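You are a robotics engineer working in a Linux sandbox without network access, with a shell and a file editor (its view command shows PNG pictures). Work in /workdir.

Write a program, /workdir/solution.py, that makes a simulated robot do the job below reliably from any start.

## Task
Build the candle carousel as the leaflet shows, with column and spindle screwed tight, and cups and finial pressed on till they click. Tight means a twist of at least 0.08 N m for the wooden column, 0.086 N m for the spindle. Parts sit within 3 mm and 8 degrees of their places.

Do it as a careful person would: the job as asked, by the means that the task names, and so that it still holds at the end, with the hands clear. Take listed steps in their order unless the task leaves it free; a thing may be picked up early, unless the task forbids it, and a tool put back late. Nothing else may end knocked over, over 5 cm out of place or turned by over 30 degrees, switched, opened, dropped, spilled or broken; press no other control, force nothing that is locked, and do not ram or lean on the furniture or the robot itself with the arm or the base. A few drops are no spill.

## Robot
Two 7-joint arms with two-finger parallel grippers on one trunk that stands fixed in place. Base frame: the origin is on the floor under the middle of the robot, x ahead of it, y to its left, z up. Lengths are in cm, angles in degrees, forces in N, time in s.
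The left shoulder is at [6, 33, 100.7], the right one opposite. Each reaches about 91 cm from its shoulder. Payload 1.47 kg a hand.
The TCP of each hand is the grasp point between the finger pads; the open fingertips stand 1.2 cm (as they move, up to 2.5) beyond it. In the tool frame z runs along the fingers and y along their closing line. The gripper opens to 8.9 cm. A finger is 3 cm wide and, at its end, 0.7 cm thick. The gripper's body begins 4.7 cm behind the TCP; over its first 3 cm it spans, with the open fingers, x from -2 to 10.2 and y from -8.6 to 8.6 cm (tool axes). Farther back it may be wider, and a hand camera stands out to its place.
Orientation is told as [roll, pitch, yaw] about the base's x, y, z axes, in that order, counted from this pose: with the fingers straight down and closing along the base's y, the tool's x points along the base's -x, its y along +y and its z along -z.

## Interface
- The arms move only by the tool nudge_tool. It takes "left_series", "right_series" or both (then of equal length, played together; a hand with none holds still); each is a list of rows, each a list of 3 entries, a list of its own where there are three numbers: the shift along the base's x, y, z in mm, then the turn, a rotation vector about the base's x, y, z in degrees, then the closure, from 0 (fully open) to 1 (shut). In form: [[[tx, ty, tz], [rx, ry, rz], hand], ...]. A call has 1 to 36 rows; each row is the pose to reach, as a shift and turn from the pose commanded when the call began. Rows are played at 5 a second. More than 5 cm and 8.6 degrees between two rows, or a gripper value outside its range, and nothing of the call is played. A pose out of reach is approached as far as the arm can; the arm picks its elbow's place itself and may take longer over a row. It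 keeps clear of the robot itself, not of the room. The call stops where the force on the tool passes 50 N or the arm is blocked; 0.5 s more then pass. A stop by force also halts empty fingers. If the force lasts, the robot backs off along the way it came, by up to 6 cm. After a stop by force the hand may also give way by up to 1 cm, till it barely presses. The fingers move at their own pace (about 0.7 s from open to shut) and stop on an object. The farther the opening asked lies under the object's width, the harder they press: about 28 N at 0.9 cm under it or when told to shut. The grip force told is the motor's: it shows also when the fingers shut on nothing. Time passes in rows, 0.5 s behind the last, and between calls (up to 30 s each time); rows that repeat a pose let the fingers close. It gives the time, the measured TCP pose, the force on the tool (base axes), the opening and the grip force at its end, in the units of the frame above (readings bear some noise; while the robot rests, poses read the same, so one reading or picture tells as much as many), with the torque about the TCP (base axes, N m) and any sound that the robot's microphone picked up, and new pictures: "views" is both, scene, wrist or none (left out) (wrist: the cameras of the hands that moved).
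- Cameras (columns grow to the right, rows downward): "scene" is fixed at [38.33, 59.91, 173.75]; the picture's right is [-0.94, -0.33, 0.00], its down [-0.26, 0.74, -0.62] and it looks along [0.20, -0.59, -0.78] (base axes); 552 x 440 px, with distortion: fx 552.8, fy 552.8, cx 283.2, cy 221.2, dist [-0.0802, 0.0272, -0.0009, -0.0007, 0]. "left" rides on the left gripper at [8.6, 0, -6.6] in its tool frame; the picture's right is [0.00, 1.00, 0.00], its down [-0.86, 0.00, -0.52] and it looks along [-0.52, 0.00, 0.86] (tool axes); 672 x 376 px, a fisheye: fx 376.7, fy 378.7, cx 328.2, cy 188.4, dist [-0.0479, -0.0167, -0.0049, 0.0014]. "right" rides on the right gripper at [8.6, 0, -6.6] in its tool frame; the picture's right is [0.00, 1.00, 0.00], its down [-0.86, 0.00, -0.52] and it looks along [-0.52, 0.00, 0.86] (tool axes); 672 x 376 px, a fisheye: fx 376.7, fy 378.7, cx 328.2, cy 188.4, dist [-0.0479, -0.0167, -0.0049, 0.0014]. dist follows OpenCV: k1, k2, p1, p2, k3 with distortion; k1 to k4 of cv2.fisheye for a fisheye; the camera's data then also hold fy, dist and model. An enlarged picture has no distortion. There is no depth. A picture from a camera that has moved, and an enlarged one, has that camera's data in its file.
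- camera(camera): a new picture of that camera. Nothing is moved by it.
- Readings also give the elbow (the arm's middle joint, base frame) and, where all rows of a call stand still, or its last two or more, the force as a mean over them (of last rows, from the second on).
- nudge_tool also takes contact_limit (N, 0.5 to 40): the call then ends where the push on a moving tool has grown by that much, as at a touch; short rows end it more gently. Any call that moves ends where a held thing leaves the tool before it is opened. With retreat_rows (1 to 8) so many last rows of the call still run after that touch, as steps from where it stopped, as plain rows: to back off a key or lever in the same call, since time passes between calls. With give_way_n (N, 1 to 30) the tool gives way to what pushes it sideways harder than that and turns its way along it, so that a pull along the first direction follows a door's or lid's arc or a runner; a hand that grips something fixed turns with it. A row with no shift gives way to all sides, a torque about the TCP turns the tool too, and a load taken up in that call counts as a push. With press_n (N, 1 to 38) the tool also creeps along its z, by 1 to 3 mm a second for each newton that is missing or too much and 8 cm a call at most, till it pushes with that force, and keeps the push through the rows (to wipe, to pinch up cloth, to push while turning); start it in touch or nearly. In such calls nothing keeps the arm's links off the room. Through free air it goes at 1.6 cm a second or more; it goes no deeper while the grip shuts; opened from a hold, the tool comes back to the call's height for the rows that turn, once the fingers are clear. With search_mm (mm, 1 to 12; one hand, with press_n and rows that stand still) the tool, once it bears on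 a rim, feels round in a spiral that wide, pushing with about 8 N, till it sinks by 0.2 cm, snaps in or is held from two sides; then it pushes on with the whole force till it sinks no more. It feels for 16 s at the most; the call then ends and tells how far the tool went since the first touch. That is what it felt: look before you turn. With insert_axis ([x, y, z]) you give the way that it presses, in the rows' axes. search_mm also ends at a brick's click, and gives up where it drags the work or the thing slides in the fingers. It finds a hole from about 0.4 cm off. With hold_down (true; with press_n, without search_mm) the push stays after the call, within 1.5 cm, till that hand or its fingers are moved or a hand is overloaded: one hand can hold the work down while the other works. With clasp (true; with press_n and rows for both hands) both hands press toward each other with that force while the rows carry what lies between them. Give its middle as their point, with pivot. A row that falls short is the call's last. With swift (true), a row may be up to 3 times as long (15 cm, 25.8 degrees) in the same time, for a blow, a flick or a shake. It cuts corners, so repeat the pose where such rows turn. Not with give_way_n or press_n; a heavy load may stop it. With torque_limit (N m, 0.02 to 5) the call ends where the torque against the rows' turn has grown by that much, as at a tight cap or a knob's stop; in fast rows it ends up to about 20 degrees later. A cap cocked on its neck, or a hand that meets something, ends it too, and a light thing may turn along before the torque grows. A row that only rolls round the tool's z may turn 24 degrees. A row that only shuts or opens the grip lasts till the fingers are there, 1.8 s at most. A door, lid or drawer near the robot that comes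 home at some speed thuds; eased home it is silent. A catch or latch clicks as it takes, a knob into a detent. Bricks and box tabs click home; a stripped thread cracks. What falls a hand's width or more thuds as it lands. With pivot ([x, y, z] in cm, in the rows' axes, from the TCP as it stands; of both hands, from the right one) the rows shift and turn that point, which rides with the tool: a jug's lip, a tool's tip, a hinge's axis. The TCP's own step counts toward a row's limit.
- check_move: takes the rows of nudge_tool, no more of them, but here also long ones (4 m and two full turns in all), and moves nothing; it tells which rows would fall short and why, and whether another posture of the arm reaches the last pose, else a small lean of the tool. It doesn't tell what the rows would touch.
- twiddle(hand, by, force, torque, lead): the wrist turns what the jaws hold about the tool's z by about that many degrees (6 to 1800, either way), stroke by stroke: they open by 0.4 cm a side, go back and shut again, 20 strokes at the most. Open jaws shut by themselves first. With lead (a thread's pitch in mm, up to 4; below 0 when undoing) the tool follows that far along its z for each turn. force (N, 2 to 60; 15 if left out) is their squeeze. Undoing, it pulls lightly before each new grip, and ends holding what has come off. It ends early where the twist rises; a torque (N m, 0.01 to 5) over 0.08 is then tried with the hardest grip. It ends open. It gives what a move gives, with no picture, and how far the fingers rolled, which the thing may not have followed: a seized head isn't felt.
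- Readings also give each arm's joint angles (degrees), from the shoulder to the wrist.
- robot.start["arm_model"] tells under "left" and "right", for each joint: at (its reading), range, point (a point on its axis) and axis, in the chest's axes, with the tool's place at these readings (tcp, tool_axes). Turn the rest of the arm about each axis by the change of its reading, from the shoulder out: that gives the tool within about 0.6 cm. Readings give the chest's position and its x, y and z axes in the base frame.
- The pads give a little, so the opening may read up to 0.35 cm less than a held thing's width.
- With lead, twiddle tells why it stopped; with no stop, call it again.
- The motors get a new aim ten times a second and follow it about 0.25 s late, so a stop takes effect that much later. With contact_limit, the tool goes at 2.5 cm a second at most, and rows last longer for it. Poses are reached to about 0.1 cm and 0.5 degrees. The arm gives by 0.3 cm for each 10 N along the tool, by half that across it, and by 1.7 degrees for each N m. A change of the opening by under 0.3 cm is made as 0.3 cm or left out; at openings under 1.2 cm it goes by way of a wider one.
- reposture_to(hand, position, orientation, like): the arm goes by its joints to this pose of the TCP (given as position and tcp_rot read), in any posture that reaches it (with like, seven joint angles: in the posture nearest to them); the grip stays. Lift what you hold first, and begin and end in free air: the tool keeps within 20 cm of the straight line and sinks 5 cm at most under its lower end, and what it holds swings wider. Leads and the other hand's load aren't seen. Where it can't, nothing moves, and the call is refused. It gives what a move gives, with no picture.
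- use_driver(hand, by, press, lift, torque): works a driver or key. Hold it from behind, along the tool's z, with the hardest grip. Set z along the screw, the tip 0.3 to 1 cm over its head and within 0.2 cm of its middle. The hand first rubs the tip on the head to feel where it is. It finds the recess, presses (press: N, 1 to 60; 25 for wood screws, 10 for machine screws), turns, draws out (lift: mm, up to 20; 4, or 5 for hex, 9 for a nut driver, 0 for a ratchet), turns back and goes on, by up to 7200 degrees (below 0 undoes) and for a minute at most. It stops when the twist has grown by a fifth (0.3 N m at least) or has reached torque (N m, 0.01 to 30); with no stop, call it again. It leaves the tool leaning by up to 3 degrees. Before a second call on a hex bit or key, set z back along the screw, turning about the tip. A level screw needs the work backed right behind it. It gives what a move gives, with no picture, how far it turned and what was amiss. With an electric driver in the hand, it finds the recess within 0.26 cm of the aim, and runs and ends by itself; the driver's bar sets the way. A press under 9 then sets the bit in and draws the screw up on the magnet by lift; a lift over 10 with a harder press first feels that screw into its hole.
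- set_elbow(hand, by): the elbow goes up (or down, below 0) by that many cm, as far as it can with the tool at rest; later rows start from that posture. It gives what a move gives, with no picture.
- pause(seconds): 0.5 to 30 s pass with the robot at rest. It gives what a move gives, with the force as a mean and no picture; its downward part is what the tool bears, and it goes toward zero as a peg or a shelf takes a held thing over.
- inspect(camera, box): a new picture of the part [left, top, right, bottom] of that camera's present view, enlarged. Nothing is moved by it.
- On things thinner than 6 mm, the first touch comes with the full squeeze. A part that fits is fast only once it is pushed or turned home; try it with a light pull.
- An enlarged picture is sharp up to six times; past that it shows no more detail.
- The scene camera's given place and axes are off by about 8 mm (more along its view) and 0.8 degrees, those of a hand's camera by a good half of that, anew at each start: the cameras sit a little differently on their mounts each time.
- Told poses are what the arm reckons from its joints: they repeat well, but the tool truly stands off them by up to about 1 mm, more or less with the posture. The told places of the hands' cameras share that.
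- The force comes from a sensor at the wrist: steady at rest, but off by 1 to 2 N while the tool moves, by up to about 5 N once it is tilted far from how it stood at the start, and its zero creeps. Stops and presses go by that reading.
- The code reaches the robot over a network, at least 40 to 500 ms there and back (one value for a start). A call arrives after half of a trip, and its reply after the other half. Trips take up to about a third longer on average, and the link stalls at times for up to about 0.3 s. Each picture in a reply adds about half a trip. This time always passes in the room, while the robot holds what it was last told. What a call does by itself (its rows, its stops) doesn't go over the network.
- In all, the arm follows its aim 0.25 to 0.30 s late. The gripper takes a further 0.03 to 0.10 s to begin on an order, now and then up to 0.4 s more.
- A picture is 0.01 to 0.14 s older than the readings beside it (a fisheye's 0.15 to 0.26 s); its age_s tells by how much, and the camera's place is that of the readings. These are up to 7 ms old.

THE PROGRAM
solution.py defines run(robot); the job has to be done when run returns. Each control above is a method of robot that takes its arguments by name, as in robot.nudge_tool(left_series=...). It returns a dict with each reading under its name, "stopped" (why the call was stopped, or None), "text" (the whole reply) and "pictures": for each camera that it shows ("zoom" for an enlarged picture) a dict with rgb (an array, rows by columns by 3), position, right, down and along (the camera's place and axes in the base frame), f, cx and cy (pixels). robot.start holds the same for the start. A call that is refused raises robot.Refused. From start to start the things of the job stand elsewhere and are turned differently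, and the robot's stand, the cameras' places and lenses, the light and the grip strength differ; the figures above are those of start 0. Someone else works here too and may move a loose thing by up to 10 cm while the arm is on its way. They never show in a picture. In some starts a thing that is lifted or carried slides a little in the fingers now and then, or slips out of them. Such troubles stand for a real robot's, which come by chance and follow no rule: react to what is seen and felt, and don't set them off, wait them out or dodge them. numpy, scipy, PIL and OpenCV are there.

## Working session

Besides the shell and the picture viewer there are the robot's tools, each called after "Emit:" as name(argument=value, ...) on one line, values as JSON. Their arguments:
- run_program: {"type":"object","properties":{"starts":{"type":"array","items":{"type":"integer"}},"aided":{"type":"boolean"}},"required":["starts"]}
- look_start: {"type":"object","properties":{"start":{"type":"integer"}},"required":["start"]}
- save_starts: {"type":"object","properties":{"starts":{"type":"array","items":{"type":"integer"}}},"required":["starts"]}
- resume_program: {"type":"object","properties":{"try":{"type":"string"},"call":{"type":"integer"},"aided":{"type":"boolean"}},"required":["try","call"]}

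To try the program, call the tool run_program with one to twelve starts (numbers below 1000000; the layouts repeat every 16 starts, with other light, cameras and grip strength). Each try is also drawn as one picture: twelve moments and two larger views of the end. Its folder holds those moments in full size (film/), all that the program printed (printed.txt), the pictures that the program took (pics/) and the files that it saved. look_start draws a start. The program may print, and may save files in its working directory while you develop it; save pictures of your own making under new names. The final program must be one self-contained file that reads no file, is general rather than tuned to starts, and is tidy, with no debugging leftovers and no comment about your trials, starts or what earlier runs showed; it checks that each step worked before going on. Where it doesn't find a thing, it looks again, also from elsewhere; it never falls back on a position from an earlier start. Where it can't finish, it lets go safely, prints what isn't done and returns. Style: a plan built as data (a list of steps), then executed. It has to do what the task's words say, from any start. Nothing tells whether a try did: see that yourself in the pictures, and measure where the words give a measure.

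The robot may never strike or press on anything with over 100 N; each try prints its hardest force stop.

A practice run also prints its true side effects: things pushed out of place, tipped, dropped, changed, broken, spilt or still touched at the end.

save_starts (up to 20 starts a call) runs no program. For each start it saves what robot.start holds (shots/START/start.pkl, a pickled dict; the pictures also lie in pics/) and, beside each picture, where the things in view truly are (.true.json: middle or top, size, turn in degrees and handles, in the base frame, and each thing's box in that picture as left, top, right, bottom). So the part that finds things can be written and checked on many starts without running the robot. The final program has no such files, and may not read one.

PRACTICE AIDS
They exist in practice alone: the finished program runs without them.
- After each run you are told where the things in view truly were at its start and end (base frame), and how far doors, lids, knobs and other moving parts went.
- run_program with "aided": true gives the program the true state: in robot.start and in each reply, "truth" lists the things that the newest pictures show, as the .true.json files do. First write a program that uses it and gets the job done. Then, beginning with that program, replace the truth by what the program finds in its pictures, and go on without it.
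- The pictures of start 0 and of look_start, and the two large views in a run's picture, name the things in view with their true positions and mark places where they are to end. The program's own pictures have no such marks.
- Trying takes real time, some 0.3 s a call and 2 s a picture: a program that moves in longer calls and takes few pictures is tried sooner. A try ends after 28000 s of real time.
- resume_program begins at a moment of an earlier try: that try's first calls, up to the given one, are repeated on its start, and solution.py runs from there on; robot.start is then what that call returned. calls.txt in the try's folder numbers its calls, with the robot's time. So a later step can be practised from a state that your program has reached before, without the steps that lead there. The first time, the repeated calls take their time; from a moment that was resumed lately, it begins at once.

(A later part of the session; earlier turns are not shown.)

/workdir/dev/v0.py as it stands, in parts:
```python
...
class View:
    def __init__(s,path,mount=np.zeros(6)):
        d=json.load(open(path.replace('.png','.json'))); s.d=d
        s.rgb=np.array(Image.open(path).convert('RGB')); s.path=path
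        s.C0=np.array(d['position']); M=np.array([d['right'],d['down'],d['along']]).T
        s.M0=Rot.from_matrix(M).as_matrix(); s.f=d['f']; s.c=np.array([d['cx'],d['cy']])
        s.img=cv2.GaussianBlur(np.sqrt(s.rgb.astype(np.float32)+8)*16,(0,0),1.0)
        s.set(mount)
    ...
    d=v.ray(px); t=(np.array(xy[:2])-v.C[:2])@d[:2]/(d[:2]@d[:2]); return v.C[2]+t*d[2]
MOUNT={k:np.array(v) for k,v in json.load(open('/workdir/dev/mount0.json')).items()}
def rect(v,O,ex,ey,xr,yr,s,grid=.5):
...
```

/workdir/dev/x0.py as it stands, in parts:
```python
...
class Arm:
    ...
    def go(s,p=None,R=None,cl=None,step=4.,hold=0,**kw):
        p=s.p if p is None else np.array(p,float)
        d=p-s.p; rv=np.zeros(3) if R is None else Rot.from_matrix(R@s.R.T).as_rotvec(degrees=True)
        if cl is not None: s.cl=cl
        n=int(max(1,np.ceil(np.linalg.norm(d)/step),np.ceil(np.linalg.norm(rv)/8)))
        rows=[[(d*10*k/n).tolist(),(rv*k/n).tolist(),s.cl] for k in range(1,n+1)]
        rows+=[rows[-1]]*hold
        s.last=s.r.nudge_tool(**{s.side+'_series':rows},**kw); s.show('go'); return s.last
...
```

View /workdir/pics/m.png

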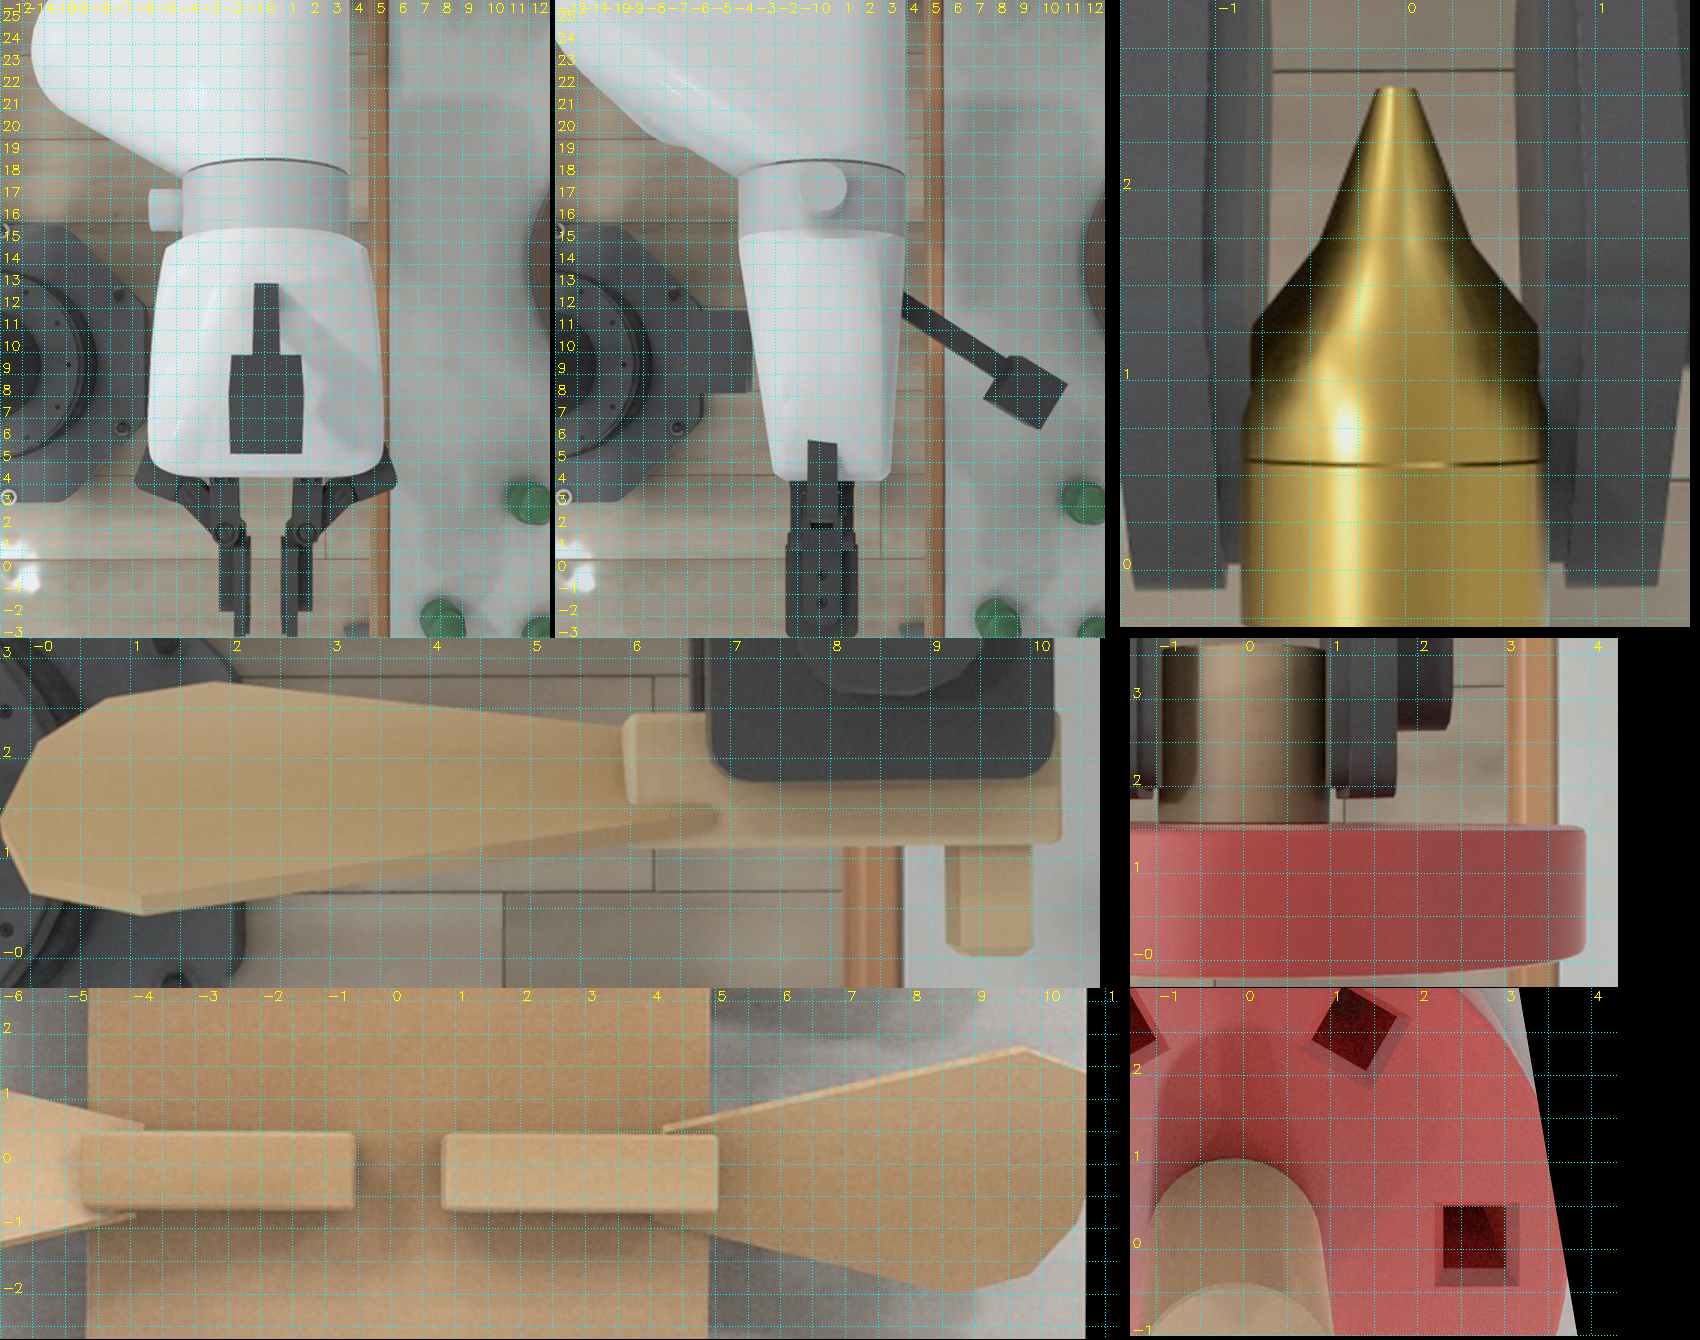

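```bash
mkdir -p /workdir/dev/src; cd /workdir/dev; cat > src/10_geometry.py <<'E'
"""Builds the candle carousel with two arms.

Every part is found by fitting its outline to the hand cameras' pictures: on the
table, again in the fingers over its seat, and once more after it is let go.
PLAN, at the end of the file, lists the steps. Units are cm, degrees and N.
"""
from dataclasses import dataclass
from functools import lru_cache
from itertools import product

import cv2
import numpy as np
from numpy.linalg import inv, norm
from scipy.optimize import least_squares
from scipy.spatial import ConvexHull
from scipy.spatial.transform import Rotation


class Trouble(Exception):
    """A step did not go as it should."""


class Slipped(Trouble):
    """The held part has left the fingers."""


# ---------------------------------------------------------------- geometry

UP = np.array([0.0, 0.0, 1.0])


def frame(at=(0, 0, 0), turn=(0, 0, 0)):
    """A 4 x 4 pose from a place and a rotation vector or matrix."""
    pose = np.eye(4)
    turn = np.asarray(turn, float)
    pose[:3, :3] = turn if turn.ndim == 2 else cv2.Rodrigues(np.radians(turn))[0]
    pose[:3, 3] = at
    return pose


def upright(at, yaw=0.0):
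    return frame(at, (0, 0, yaw))


def shifted(pose, by):
    return frame(by) @ pose


def apply(pose, points):
    return np.asarray(points, float) @ pose[:3, :3].T + pose[:3, 3]


def wrap(angle, period=360.0):
    return (angle + period / 2) % period - period / 2


def bearing(vector):
    return np.degrees(np.arctan2(vector[1], vector[0]))


def polar(radius, angle, z=0.0):
    return np.array([radius * np.cos(np.radians(angle)), radius * np.sin(np.radians(angle)), z])


def angle_between(a, b):
    return np.degrees(np.arctan2(norm(np.cross(a, b)), np.dot(a, b)))


def turn_between(a, b):
    """The rotation vector, in base axes, that turns pose a as pose b is."""
    return Rotation.from_matrix(b[:3, :3] @ a[:3, :3].T).as_rotvec(degrees=True)


def swing(a, b):
    """The shortest rotation vector that takes direction a to direction b."""
    axis = np.cross(a, b)
    return axis / norm(axis) * angle_between(a, b) if norm(axis) > 1e-9 else np.zeros(3)


def about(point, turn):
    """The motion that turns about a point."""
    return frame(point, turn) @ frame(-np.asarray(point))


class Solid:
    """A convex body, given by its corners."""

    def __init__(self, corners):
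        self.corners = np.asarray(corners, float)
        faces = np.unique(ConvexHull(self.corners).equations.round(5), axis=0)
        self.normals, self.offsets = faces[:, :3], -faces[:, 3]
        self.middle = self.corners.mean(0)
        self.radius = norm(self.corners - self.middle, axis=1).max()


def box(xs, ys, zs):
    return Solid(list(product(xs, ys, zs)))


def pierce(points, ways, solids, pose, grow):
    """How far each ray runs until it has left the grown solids behind (0 if it meets none)."""
    points = apply(inv(pose), points)
    ways = np.broadcast_to(ways, points.shape) @ pose[:3, :3]
    depth = np.zeros(len(points))
    for solid in solids:
        toward = solid.middle - points
        along = np.maximum(np.einsum("ij,ij->i", toward, ways), 0)
        aside = np.einsum("ij,ij->i", toward, toward) - along ** 2
        near = np.flatnonzero(aside < (solid.radius + 2 * max(grow, 0)) ** 2)
        if not len(near):
            continue
        rate = ways[near] @ solid.normals.T
        rate[np.abs(rate) < 1e-9] = 1e-9
        cross = (solid.offsets + grow - points[near] @ solid.normals.T) / rate
        enter = np.where(rate < 0, cross, 0).max(1)
        leave = np.where(rate > 0, cross, np.inf).min(1)
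        depth[near] = np.maximum(depth[near], np.where(leave > enter, leave, 0))
    return depth


def ring(radius, z, count, at=(0, 0)):
    angle = np.arange(count) * 2 * np.pi / count
    return np.c_[at[0] + radius * np.cos(angle), at[1] + radius * np.sin(angle), np.full(count, z)]


class Shape:
    """A rigid thing: convex solids, and the edges by which a camera knows it."""

    def __init__(self, pitch=0.2):
        self.pitch = pitch
        self.solids = []
        self.cones = []
        self.edges = np.zeros((0, 7))    # point, tangent, how deep it may lie in the solids
        self.cloud = np.zeros((0, 3))    # points on the surface, for keeping clear of it

    def add_edges(self, points, tangents, sunk):
        tangents = np.broadcast_to(tangents, points.shape)
        tangents = tangents / norm(tangents, axis=1, keepdims=True)
        self.edges = np.vstack([self.edges, np.c_[points, tangents, np.full(len(points), sunk)]])
        return self

    def add_solid(self, lower, upper):
        self.solids.append(Solid(np.vstack([lower, upper])))
        mesh = np.concatenate([np.linspace(lower, upper, 2 + int(norm(upper[0] - lower[0]))),
                               np.linspace(upper, np.tile(upper.mean(0), (len(upper), 1)), 12)])
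        side = norm(upper - np.roll(upper, 1, 0), axis=1).max()
        mesh = np.linspace(mesh, np.roll(mesh, 1, 1), 1 + int(side), endpoint=False).reshape(-1, 3)
        cloud = np.vstack([upper, self.cloud, mesh])
        self.cloud = cloud[np.unique((cloud / (3 * self.pitch)).round(), axis=0, return_index=True)[1]]

    def along(self, a, b):
        count = max(1, round(norm(b - a) / self.pitch))
        return a + np.outer((np.arange(count) + 0.5) / count, b - a)

    def loop(self, corners, sunk=0.0):
        corners = np.asarray(corners, float)
        for a, b in zip(corners, np.roll(corners, -1, 0)):
            self.add_edges(self.along(a, b), b - a, sunk)
        return self

    def circle(self, radius, z, at=(0, 0), sunk=0.0):
        points = ring(radius, z, max(16 if sunk else 8, round(2 * np.pi * radius / self.pitch)), at)
        return self.add_edges(points, np.cross(UP, points - [at[0], at[1], z]), sunk)

    def hole(self, radius, z, at=(0, 0), chamfer=0.12):
        return self.circle(radius + chamfer, z, at, 0.3).circle(radius, z - chamfer, at, 0.3)

    def lathe(self, *profile):
        """Adds a turned body about z; the profile is (radius, z) from the foot up."""
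        for radius, z in profile:
            self.circle(radius, z)
        for (r0, z0), (r1, z1) in zip(profile, profile[1:]):
            if z1 > z0:
                count = 20 if r0 < 2 else 64
                self.cones.append((r0, z0, r1, z1))
                self.add_solid(ring(r0, z0, count), ring(r1, z1, count))
        return self

    def prism(self, outline, z0, z1, pose=np.eye(4), corners=True):
        lower, upper = (apply(pose, np.c_[outline, np.full(len(outline), z)]) for z in (z0, z1))
        self.add_solid(lower, upper)
        for a, b in zip(lower, upper) if corners else ():
            self.add_edges(self.along(a, b), b - a, 0.0)
        return self.loop(lower).loop(upper)

    def outline(self, eye):
        """Points, tangents and weights of the edges seen from eye, all in the shape's frame."""
        rows = [self.edges]
        for r0, z0, r1, z1 in self.cones:
            cosine = (r0 + (r1 - r0) * (eye[2] - z0) / (z1 - z0)) / max(norm(eye[:2]), 1e-6)
            for side in (-1, 1) if abs(cosine) < 1 else ():
                angle = bearing(eye) + side * np.degrees(np.arccos(cosine))
                a, b = polar(r0, angle, z0), polar(r1, angle, z1)
                rows += [np.r_[point, (b - a) / norm(b - a), 0.0] for point in self.along(a, b)]
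        rows = np.vstack(rows)
        ways = eye - rows[:, :3]
        ways /= norm(ways, axis=1, keepdims=True)
        seen = pierce(rows[:, :3], ways, self.solids, np.eye(4), -0.01) <= rows[:, 6]
        points, tangents, sunk, ways = rows[seen, :3], rows[seen, 3:6], rows[seen, 6], ways[seen]
        aside = np.cross(ways, tangents)
        aside *= 0.05 / np.maximum(norm(aside, axis=1, keepdims=True), 1e-6)
        backed = [pierce(points + side * aside + 30 * ways, -ways, self.solids, np.eye(4), 0) > 0
                  for side in (-1, 1)]
        crease = backed[0] & backed[1]
        return points, tangents, np.where(sunk > 0, 0.6, np.where(crease, 0.25, 1.0))


def rectangle(x0, x1, y0, y1):
    return [(x0, y0), (x1, y0), (x1, y1), (x0, y1)]


E
cat > src/30_vision.py <<'E'
# ---------------------------------------------------------------- vision

BINS = 12                       # edge directions that are told apart


class View:
    """An enlarged (pinhole) picture of a hand camera, and what stood between it and the table."""

    def __init__(self, picture, mount, fingers):
        axes = np.array([picture["right"], picture["down"], picture["along"]]).T
        self.told = frame(picture["position"], Rotation.from_matrix(axes).as_matrix())
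        self.remount(mount)
        self.fingers = fingers
        self.f = picture["f"]
        self.centre = np.array([picture["cx"], picture["cy"]]) - 0.5
        self.rgb = np.asarray(picture["rgb"])
        self.size = np.array(self.rgb.shape[1::-1])
        self.tones = cv2.GaussianBlur(16 * np.sqrt(self.rgb.astype(np.float32) + 8), (0, 0), 1.0)
        gx, gy = (cv2.Sobel(self.tones, -1, *way, scale=0.125) for way in ((1, 0), (0, 1)))
        self.tensor = (gx * gx).sum(2), (gx * gy).sum(2), (gy * gy).sum(2)
        self.grain = 0.4 + float(np.median(np.sqrt(self.tensor[0] + self.tensor[2])[::4, ::4]))
        self.edge_maps = {}

    def remount(self, mount):
        self.pose = self.told @ mount
        self.eye = self.pose[:3, 3]

    def project(self, points):
        local = (points - self.eye) @ self.pose[:3, :3]
        return local[..., :2] / np.maximum(local[..., 2:], 0.1) * self.f + self.centre

    def shows(self, pixels):
        return ((pixels > 4) & (pixels < self.size - 5)).all(-1)

    def hides(self, points, screens):
        """Which points lie behind the fingers or the screens, each given as (solids, pose)."""
        ways = self.eye - points
        ways /= norm(ways, axis=1, keepdims=True)
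        hidden = np.zeros(len(points), bool)
        for solids, pose in [self.fingers, *screens]:
            hidden |= pierce(points, ways, solids, pose, 0.08) > 0.3
        return hidden

    def edges(self, spread):
        """For each direction, how surely an edge lies within so many pixels of each pixel."""
        if spread not in self.edge_maps:
            xx, xy, yy = self.tensor
            angles = np.arange(BINS) * np.pi / BINS
            slope = [np.sqrt(np.abs(xx * c * c + 2 * xy * c * s + yy * s * s))
                     for c, s in zip(np.cos(angles).tolist(), np.sin(angles).tolist())]
            disc = cv2.getStructuringElement(cv2.MORPH_ELLIPSE, (2 * spread + 1,) * 2)
            maps = []
            for k in range(BINS):
                excess = np.maximum(slope[k] - 2 * slope[k - BINS // 2] - self.grain, 0)
                sure = cv2.dilate(excess / (excess + 2 * self.grain), disc)
                maps.append(cv2.GaussianBlur(sure, (0, 0), 0.6 * spread))
            self.edge_maps = {spread: np.pad(maps, ((0, 0), (1, 1), (1, 1)))}
        return self.edge_maps[spread]

    def match(self, pixels, normals, reach):
        """The offset along each normal to the likeliest edge, and how sure that edge is."""
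        steps = np.arange(-reach - 2, reach + 3)
        lines = pixels[:, None] + steps[:, None] * normals[:, None]
        aside = (normals[:, ::-1] * [1, -1])[:, None]
        tones = sum(cv2.remap(self.tones, (lines + k * aside).astype(np.float32), None, cv2.INTER_LINEAR,
                              borderMode=cv2.BORDER_REPLICATE) for k in (-2, 0, 2)) / 3
        slope = norm(tones[:, 2:] - tones[:, :-2], axis=2) / 2
        before, peak, after = slope[:, :-2], slope[:, 1:-1], slope[:, 2:]
        excess = np.maximum(peak - 1.2 * self.grain, 0) * (peak >= before) * (peak > after)
        liking = np.sqrt(excess) * np.exp(-(steps[2:-2] / reach) ** 2)
        best = np.arange(len(pixels)), liking.argmax(1)
        bend = np.minimum(before[best] - 2 * peak[best] + after[best], -1e-6)
        fine = np.clip((before[best] - after[best]) / (2 * bend), -0.5, 0.5)
        return steps[2:-2][best[1]] + fine, np.minimum(excess[best] / self.grain, 1)


class Trace:
    """The edges that some bodies, each given as (shape, pose), would show in a view."""

    def __init__(self, view, bodies, screens=()):
        self.view = view
        rows, self.whole = [], 0.0
        for index, (shape, pose) in enumerate(bodies):
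            points, tangents, weights = shape.outline(apply(inv(pose), view.eye))
            self.whole += weights.sum()
            row = np.c_[apply(pose, points), tangents @ pose[:3, :3].T, weights]
            row = row[view.shows(view.project(row[:, :3]))]
            others = [(other.solids, at) for k, (other, at) in enumerate(bodies) if k != index]
            rows.append(row[~view.hides(row[:, :3], [*others, *screens])])
        rows = np.vstack(rows)
        self.points, self.tangents, self.weights = rows[:, :3], rows[:, 3:6], rows[:, 6]

    def pixels(self, motion=np.eye(4)):
        """Where the edge points are in the picture after a motion, and their normals there."""
        pixels = self.view.project(apply(motion, self.points))
        along = self.view.project(apply(motion, self.points + 0.01 * self.tangents)) - pixels
        return pixels, along[:, ::-1] * [1, -1] / np.maximum(norm(along, axis=1, keepdims=True), 1e-9)

    def rates(self, axes, motion=np.eye(4)):
        """Pixels of travel for each cm along and each degree about the given axes."""
        points = apply(motion, self.points)
        ways = [*axes[:3, :3].T, *(np.radians(np.cross(a, points - axes[:3, 3])) for a in axes[:3, :3].T)]
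        pixels = self.view.project(points)
        return np.stack([self.view.project(points + 0.01 * way) - pixels for way in ways], 2) * 100


@dataclass
class Fit:
    pose: np.ndarray
    quality: float              # share of the visible edges that the pictures bear out
    seen: float                 # share of the edges that is visible

    def holds(self, quality=0.55, seen=0.15):
        return self.quality >= quality and self.seen >= seen


def motion_of(axes, change):
    return axes @ frame(change[:3], change[3:]) @ inv(axes)


def sweep(trace, axes, span, count):
    """The best few changes of pose on a grid over the span, and the grid's step in pixels."""
    thin = slice(None, None, 1 + len(trace.points) // 300)
    pixels, normals = (a[thin] for a in trace.pixels())
    rates = trace.rates(axes)[thin]
    across = np.abs(np.einsum("nij,ni->nj", rates, normals))
    travel = np.quantile(across, 0.95, axis=0) * span
    step = next((s for s in (3, 4, 6, 8, 12, 16, 24) if np.prod(2 * np.round(travel / s) + 1) < 20000), 32)
    halves = np.round(travel / step).astype(int)
    cells = np.stack(np.meshgrid(*(np.arange(-n, n + 1) for n in halves), indexing="ij"), -1).reshape(-1, 6)
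    changes = cells * span / np.maximum(halves, 1)
    maps = trace.view.edges(step // 2)
    bins = np.round(np.arctan2(normals[:, 1], normals[:, 0]) / np.pi * BINS).astype(int) % BINS
    scores = []
    for batch in np.array_split(changes, 1 + len(changes) // 2000):
        u, v = (np.clip(pixels[:, k] + batch @ rates[:, k].T + 1.5, 0, trace.view.size[k] + 1).astype(int)
                for k in (0, 1))
        scores.append(maps[bins, v, u] @ trace.weights[thin])
    scores = np.concatenate(scores) * (1 - 0.03 * norm(cells / np.maximum(halves, 1), axis=1))
    best = []
    while len(best) < count and scores.max() > 0:
        index = scores.argmax()
        best.append(changes[index])
        scores[np.abs(cells - cells[index]).max(1) <= 2] = 0
    return best, step


def refine(traces, axes, span, change, reaches):
    """Draws traces, made at the given change of pose, onto the edges. Gives change and quality."""
    undo = inv(motion_of(axes, change))
    prior = np.diag(4 / np.maximum(span, 1e-4) ** 2)
    quality = 0.0
    for reach in reaches:
        motion = motion_of(axes, change) @ undo
        rates, offsets, weights, slack = [], [], [], []
        for trace in traces:
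            pixels, normals = trace.pixels(motion)
            offset, sure = trace.view.match(pixels, normals, reach)
            rates.append(np.einsum("nij,ni->nj", trace.rates(axes @ frame(change[:3]), motion), normals))
            offsets.append(offset)
            weights.append(sure * trace.weights)
            slack.append(0.8 + 0.015 * trace.view.f / norm(trace.points - trace.view.eye, axis=1))
        rates, offsets, weights, slack = (np.concatenate(a) for a in (rates, offsets, weights, slack))
        step = np.zeros(6)
        for _ in range(4):
            trust = weights / (1 + ((offsets - rates @ step) / (0.3 * reach)) ** 2) / reach ** 2
            step = np.linalg.solve((rates.T * trust) @ rates + prior,
                                   (rates.T * trust) @ offsets - prior @ change)
        change = change + step
        close = np.abs(offsets - rates @ step) < slack
        quality = weights[close].sum() / sum(trace.weights.sum() for trace in traces)
    return change, quality


def fit(views, bodies, span, screens=(), axes=None):
    """Moves bodies as one, by up to span (3 cm and 3 degrees, in axes), to where the views show them."""
    pose, span = bodies[0][1], np.asarray(span, float)
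    axes = frame(pose[:3, 3]) if axes is None else axes

    def traced(change):
        moved = [(shape, motion_of(axes, change) @ at) for shape, at in bodies]
        return [trace for trace in (Trace(view, moved, screens) for view in views) if len(trace.points) > 8]

    best = Fit(pose, 0.0, 0.0)
    traces = traced(np.zeros(6))
    starts, step = sweep(traces[0], axes, span, 3) if traces else ([], 0)
    for change in starts:
        quality = 0.0
        for reaches in ((step + 2, step // 2 + 3, 4), (4, 3, 3)):
            traces = traced(change)
            if traces:
                change, quality = refine(traces, axes, span, change, reaches)
        if traces and quality > best.quality + 0.02:
            seen = max(trace.weights.sum() / trace.whole for trace in traces)
            best = Fit(motion_of(axes, change) @ pose, quality, seen)
        if best.quality > 0.8:
            break
    return best


E
cat > dbg.py <<'E'
import glob,json,sys,os,time,pickle
import numpy as np, cv2
from PIL import Image
np.set_printoptions(precision=3,suppress=True,linewidth=170)
def build(extra=()):
    return ''.join(open(f).read() for f in sorted(glob.glob('/workdir/dev/src/*.py'))+list(extra))
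open('/workdir/dev/sol.py','w').write(build())
sys.path.insert(0,'/workdir/dev')
import sol
from sol import *
def loadpic(path):
    d=json.load(open(path.replace('.png','.json'))); d['rgb']=np.array(Image.open(path).convert('RGB')); return d
def overlay(v,bodies,screens=(),im=None,col=(0,255,255)):
    im=(255*(v.rgb/255.)**.75).astype(np.uint8) if im is None else im
    t=Trace(v,bodies,screens)
    for p,w in zip(t.pixels()[0],t.weights):
        cv2.circle(im,(int(p[0]*16),int(p[1]*16)),14,col if w>.5 else (255,0,255),-1,cv2.LINE_AA,4)
    return im
def tile(ims,cols,out='/workdir/pics/m.png',s=1):
    ims=[cv2.resize(i,None,fx=s,fy=s,interpolation=cv2.INTER_AREA) for i in ims]
    h=max(i.shape[0] for i in ims);w=max(i.shape[1] for i in ims)
    W=np.zeros((h*((len(ims)+cols-1)//cols),w*min(cols,len(ims)),3),np.uint8)
    for k,i in enumerate(ims): W[h*(k//cols):h*(k//cols)+i.shape[0],w*(k%cols):w*(k%cols)+i.shape[1]]=i
    Image.fromarray(W).save(out)
def desc(p): return np.r_[p[:3,3],Rotation.from_matrix(p[:3,:3]).as_euler('xyz',degrees=True)]
E
cat > geo1.py <<'E'
from dbg import *
M={k:frame(v[:3],v[3:]) for k,v in json.load(open('mount0.json')).items()}
def V(r,n,s): return View(loadpic(f'../runs/{r}_start0/pics/{n}_zoom.png'),M[s],([],np.eye(4)))
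def shapefit(mk,x,items,free,its=(8,6,4,3,3),sig=None):
    # mk(x)->list over items of (shape,pose); numeric jacobian by nearest edge line
    x=np.array(x,float); x0=x.copy()
    for reach in its:
        A=[];b=[];W=[]
        base=[Trace(v,bd) for v,bd in zip(items,mk(x))]
        pn=[t.pixels() for t in base]
        J=[[] for _ in items]
        for j in free:
            y=x.copy();y[j]+=2e-3
            for k,(v,bd) in enumerate(zip(items,mk(y))):
                t=Trace(v,bd);q,_=t.pixels()
                from scipy.spatial import cKDTree
                d,i=cKDTree(t.points).query(base[k].points)
                J[k].append(np.where(d<.01,((q[i]-pn[k][0])*pn[k][1]).sum(1)/2e-3,0))
        for k,v in enumerate(items):
            o,s=v.match(*pn[k],reach);A.append(np.array(J[k]).T);b.append(o);W.append(s*base[k].weights)
        A,b,W=np.vstack(A),np.concatenate(b),np.concatenate(W);st=np.zeros(len(free))
        for _ in range(5):
            w=W/(1+((b-A@st)/(.3*reach))**2); st=np.linalg.solve((A.T*w)@A+np.eye(len(free))*10,(A.T*w)@b)
        x[free]+=st
    print('med',np.median(abs(b-A@st)[W>.5])); return x
if __name__=='__main__':
    vs=[V('007',n,'right') for n in('005','008','010','013')]
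    def vane(g):
        s=Shape().prism(rectangle(g[0],g[1],-g[2],g[2]),1.1,g[3]).prism(rectangle(-.35,.35,-.35,.35),0,1.1)
        return s.prism(g[7:23].reshape(-1,2),-g[6],g[6],frame((0,0,g[4]),(g[5]*10,0,0)))
    def mk(x):
        s=vane(x[9:]); P=upright(x[:3],x[3]*10)
        b=[(Shape(.4).prism(rectangle(-x[6],x[6],-x[7],x[7]),0,x[8]),P)]+[(s,P@upright((0,0,0),a)@upright((x[4],k*x[5],1.1))) for a in(0,180) for k in(-1,0,1)]
        return [b]*4
    x=np.r_[61.3,-37.73,74,9.9,1.25,5.5,4.9,7.8,2.2, -.55,3.65,.6,2.3,1.7,3.0,.12, 2.8,-.75,7.6,-2.2,8.6,-1.8,9.35,-.8,9.65,.6,9.35,1.8,8.4,2.2,2.8,.75]
    for sg in(1,-1):
        y=x.copy();y[14]*=sg;f=fit(vs,mk(y)[0],(.5,.5,0,0,0,3));print(sg,f.quality,desc(f.pose))
        if sg==1 or f.quality>q:q=f.quality;z=y
    x=shapefit(mk,z,vs,[i for i in range(len(x)) if i not in(2,4)],(8,6,4,3))
    print(x[:9],x[9:16],x[16:].reshape(-1,2).round(2).tolist())
    import v0
    r=v0.rect(v0.View('../runs/006_start0/pics/103_zoom.png',v0.MOUNT['left']),(69.5,13,76.2),(-.052,-.9986,0),(.9986,-.052,0),(-20,4),(-5,10),28,1)
    r2=v0.rect(v0.View('../runs/004_start0/pics/016_zoom.png',v0.MOUNT['left']),(69.5,13,76.2),(-.052,-.9986,0),(.9986,-.052,0),(-20,4),(-4,5),28,1)
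    tile([overlay(v,mk(x)[0]) for v in vs[:2]]+[np.vstack([r,r2]),np.vstack([np.hstack([cv2.resize(V('008',n,'left').rgb,(336,336)) for n in nn]) for nn in(('009','014'),('019','022'))])],2)
E
time python3 geo1.py
```

```text
1 0.40674753692479326 [ 61.183 -37.668  74.     -0.      0.     98.888]
-1 0.22782195076608747 [ 61.198 -37.65   74.     -0.     -0.     98.572]
med 0.5327196170669238
[ 61.196 -37.646  74.      9.862   1.25    5.498   5.055   7.931   2.223] [-0.526  3.618  0.569  2.389  1.753  2.984  0.089] [[2.86, -0.81], [8.02, -2.2], [9.17, -1.86], [9.66, -0.93], [9.71, 0.76], [9.17, 1.79], [8.05, 2.2], [2.82, 0.78]]
real	0m6.246s
user	0m6.777s
sys	0m0.193s
```

View /workdir/pics/m.png

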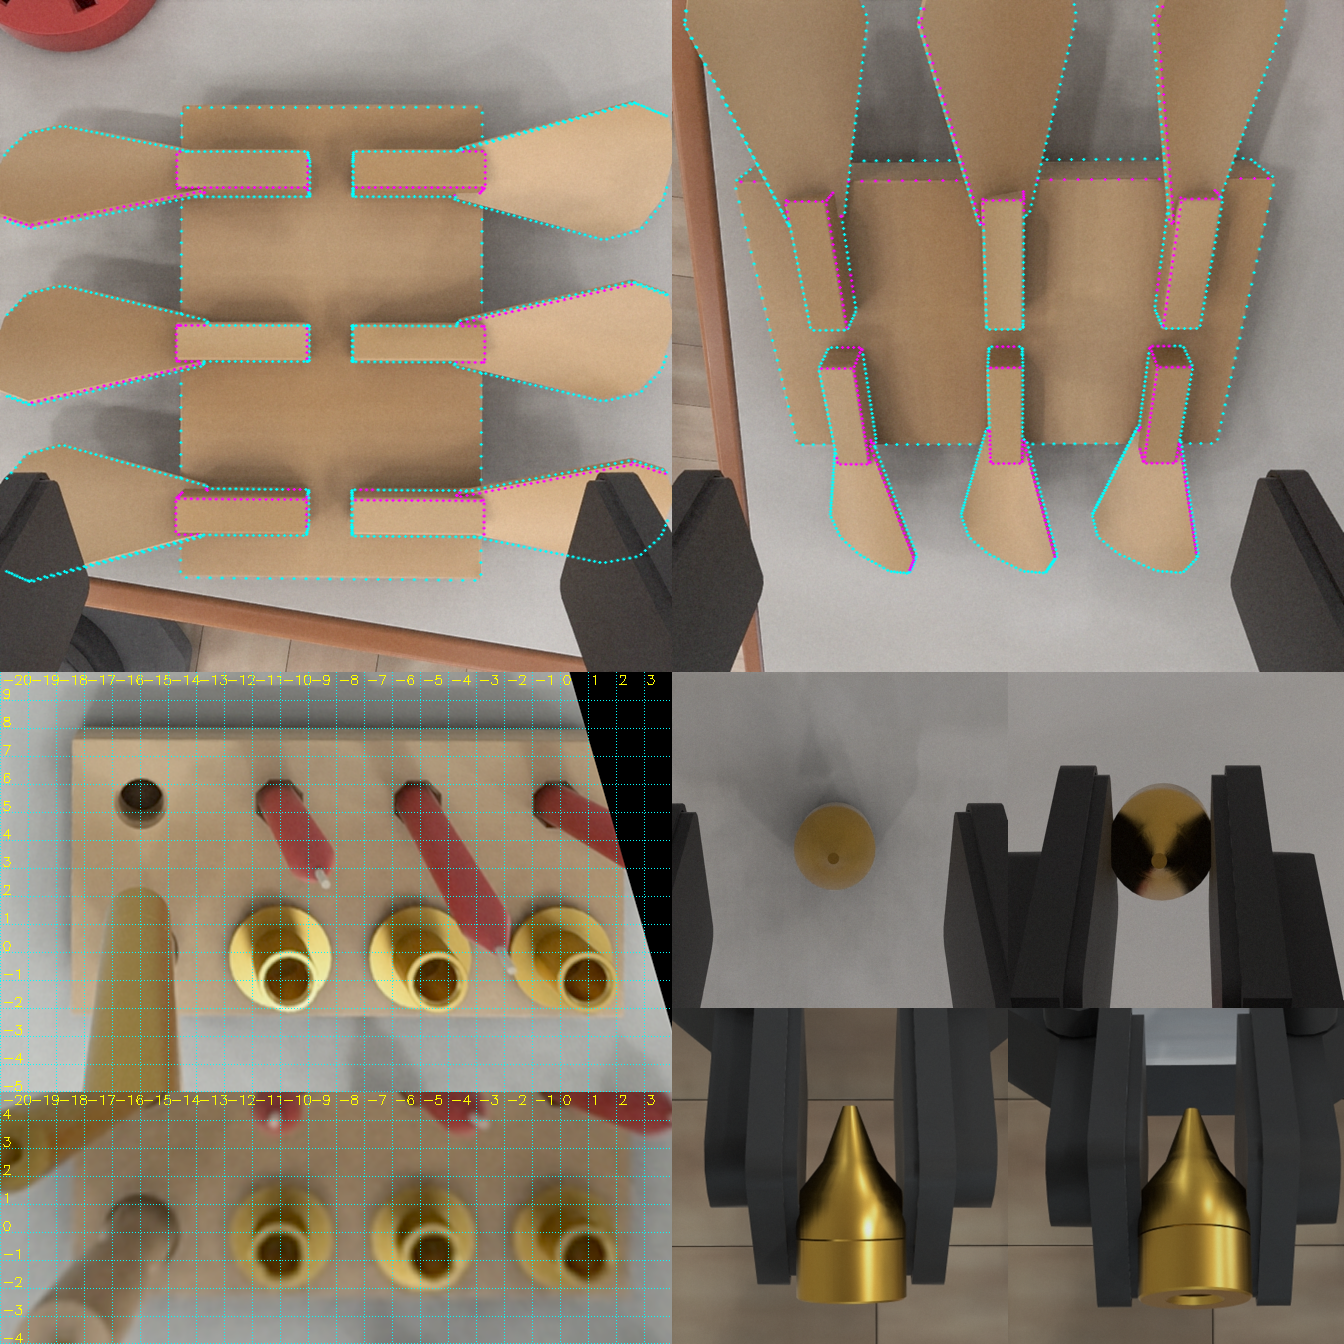

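```bash
cd /workdir/dev; cat > edge.py <<'E'
import pickle,numpy as np,cv2
from PIL import Image
ims=[]
for s in range(16):
    p=pickle.load(open(f'../shots/{s}/start.pkl','rb'))['pictures']['scene']
    xs=np.arange(110,42,-.3);ys=np.arange(48,-62,-.3)
    P=np.stack([*np.meshgrid(xs,ys,indexing='ij'),np.full((len(xs),len(ys)),74.)],-1)
    c=(P-p['position'])@np.array([p['right'],p['down'],p['along']]).T
    K=np.array([[p['f'],0,p['cx']],[0,p['f'],p['cy']],[0,0,1]])
    q=cv2.projectPoints(c.reshape(-1,3),np.zeros(3),np.zeros(3),K,p['dist'])[0].reshape(len(xs),len(ys),2).astype(np.float32)
    im=cv2.remap(p['rgb'],q,None,cv2.INTER_LINEAR)
    for x in(50,70,90): im[int((110-x)/.3),::3]=(0,255,255)
    for y in(-40,-20,0,20): im[::3,int((48-y)/.3)]=(0,255,255)
    cv2.putText(im,str(s),(3,15),0,.5,(255,255,0))
    ims.append(im)
Image.fromarray(np.vstack([np.hstack(ims[k:k+4]) for k in range(0,16,4)])).save('../pics/m.png')
E
python3 edge.py
```

```text
(no output)
```

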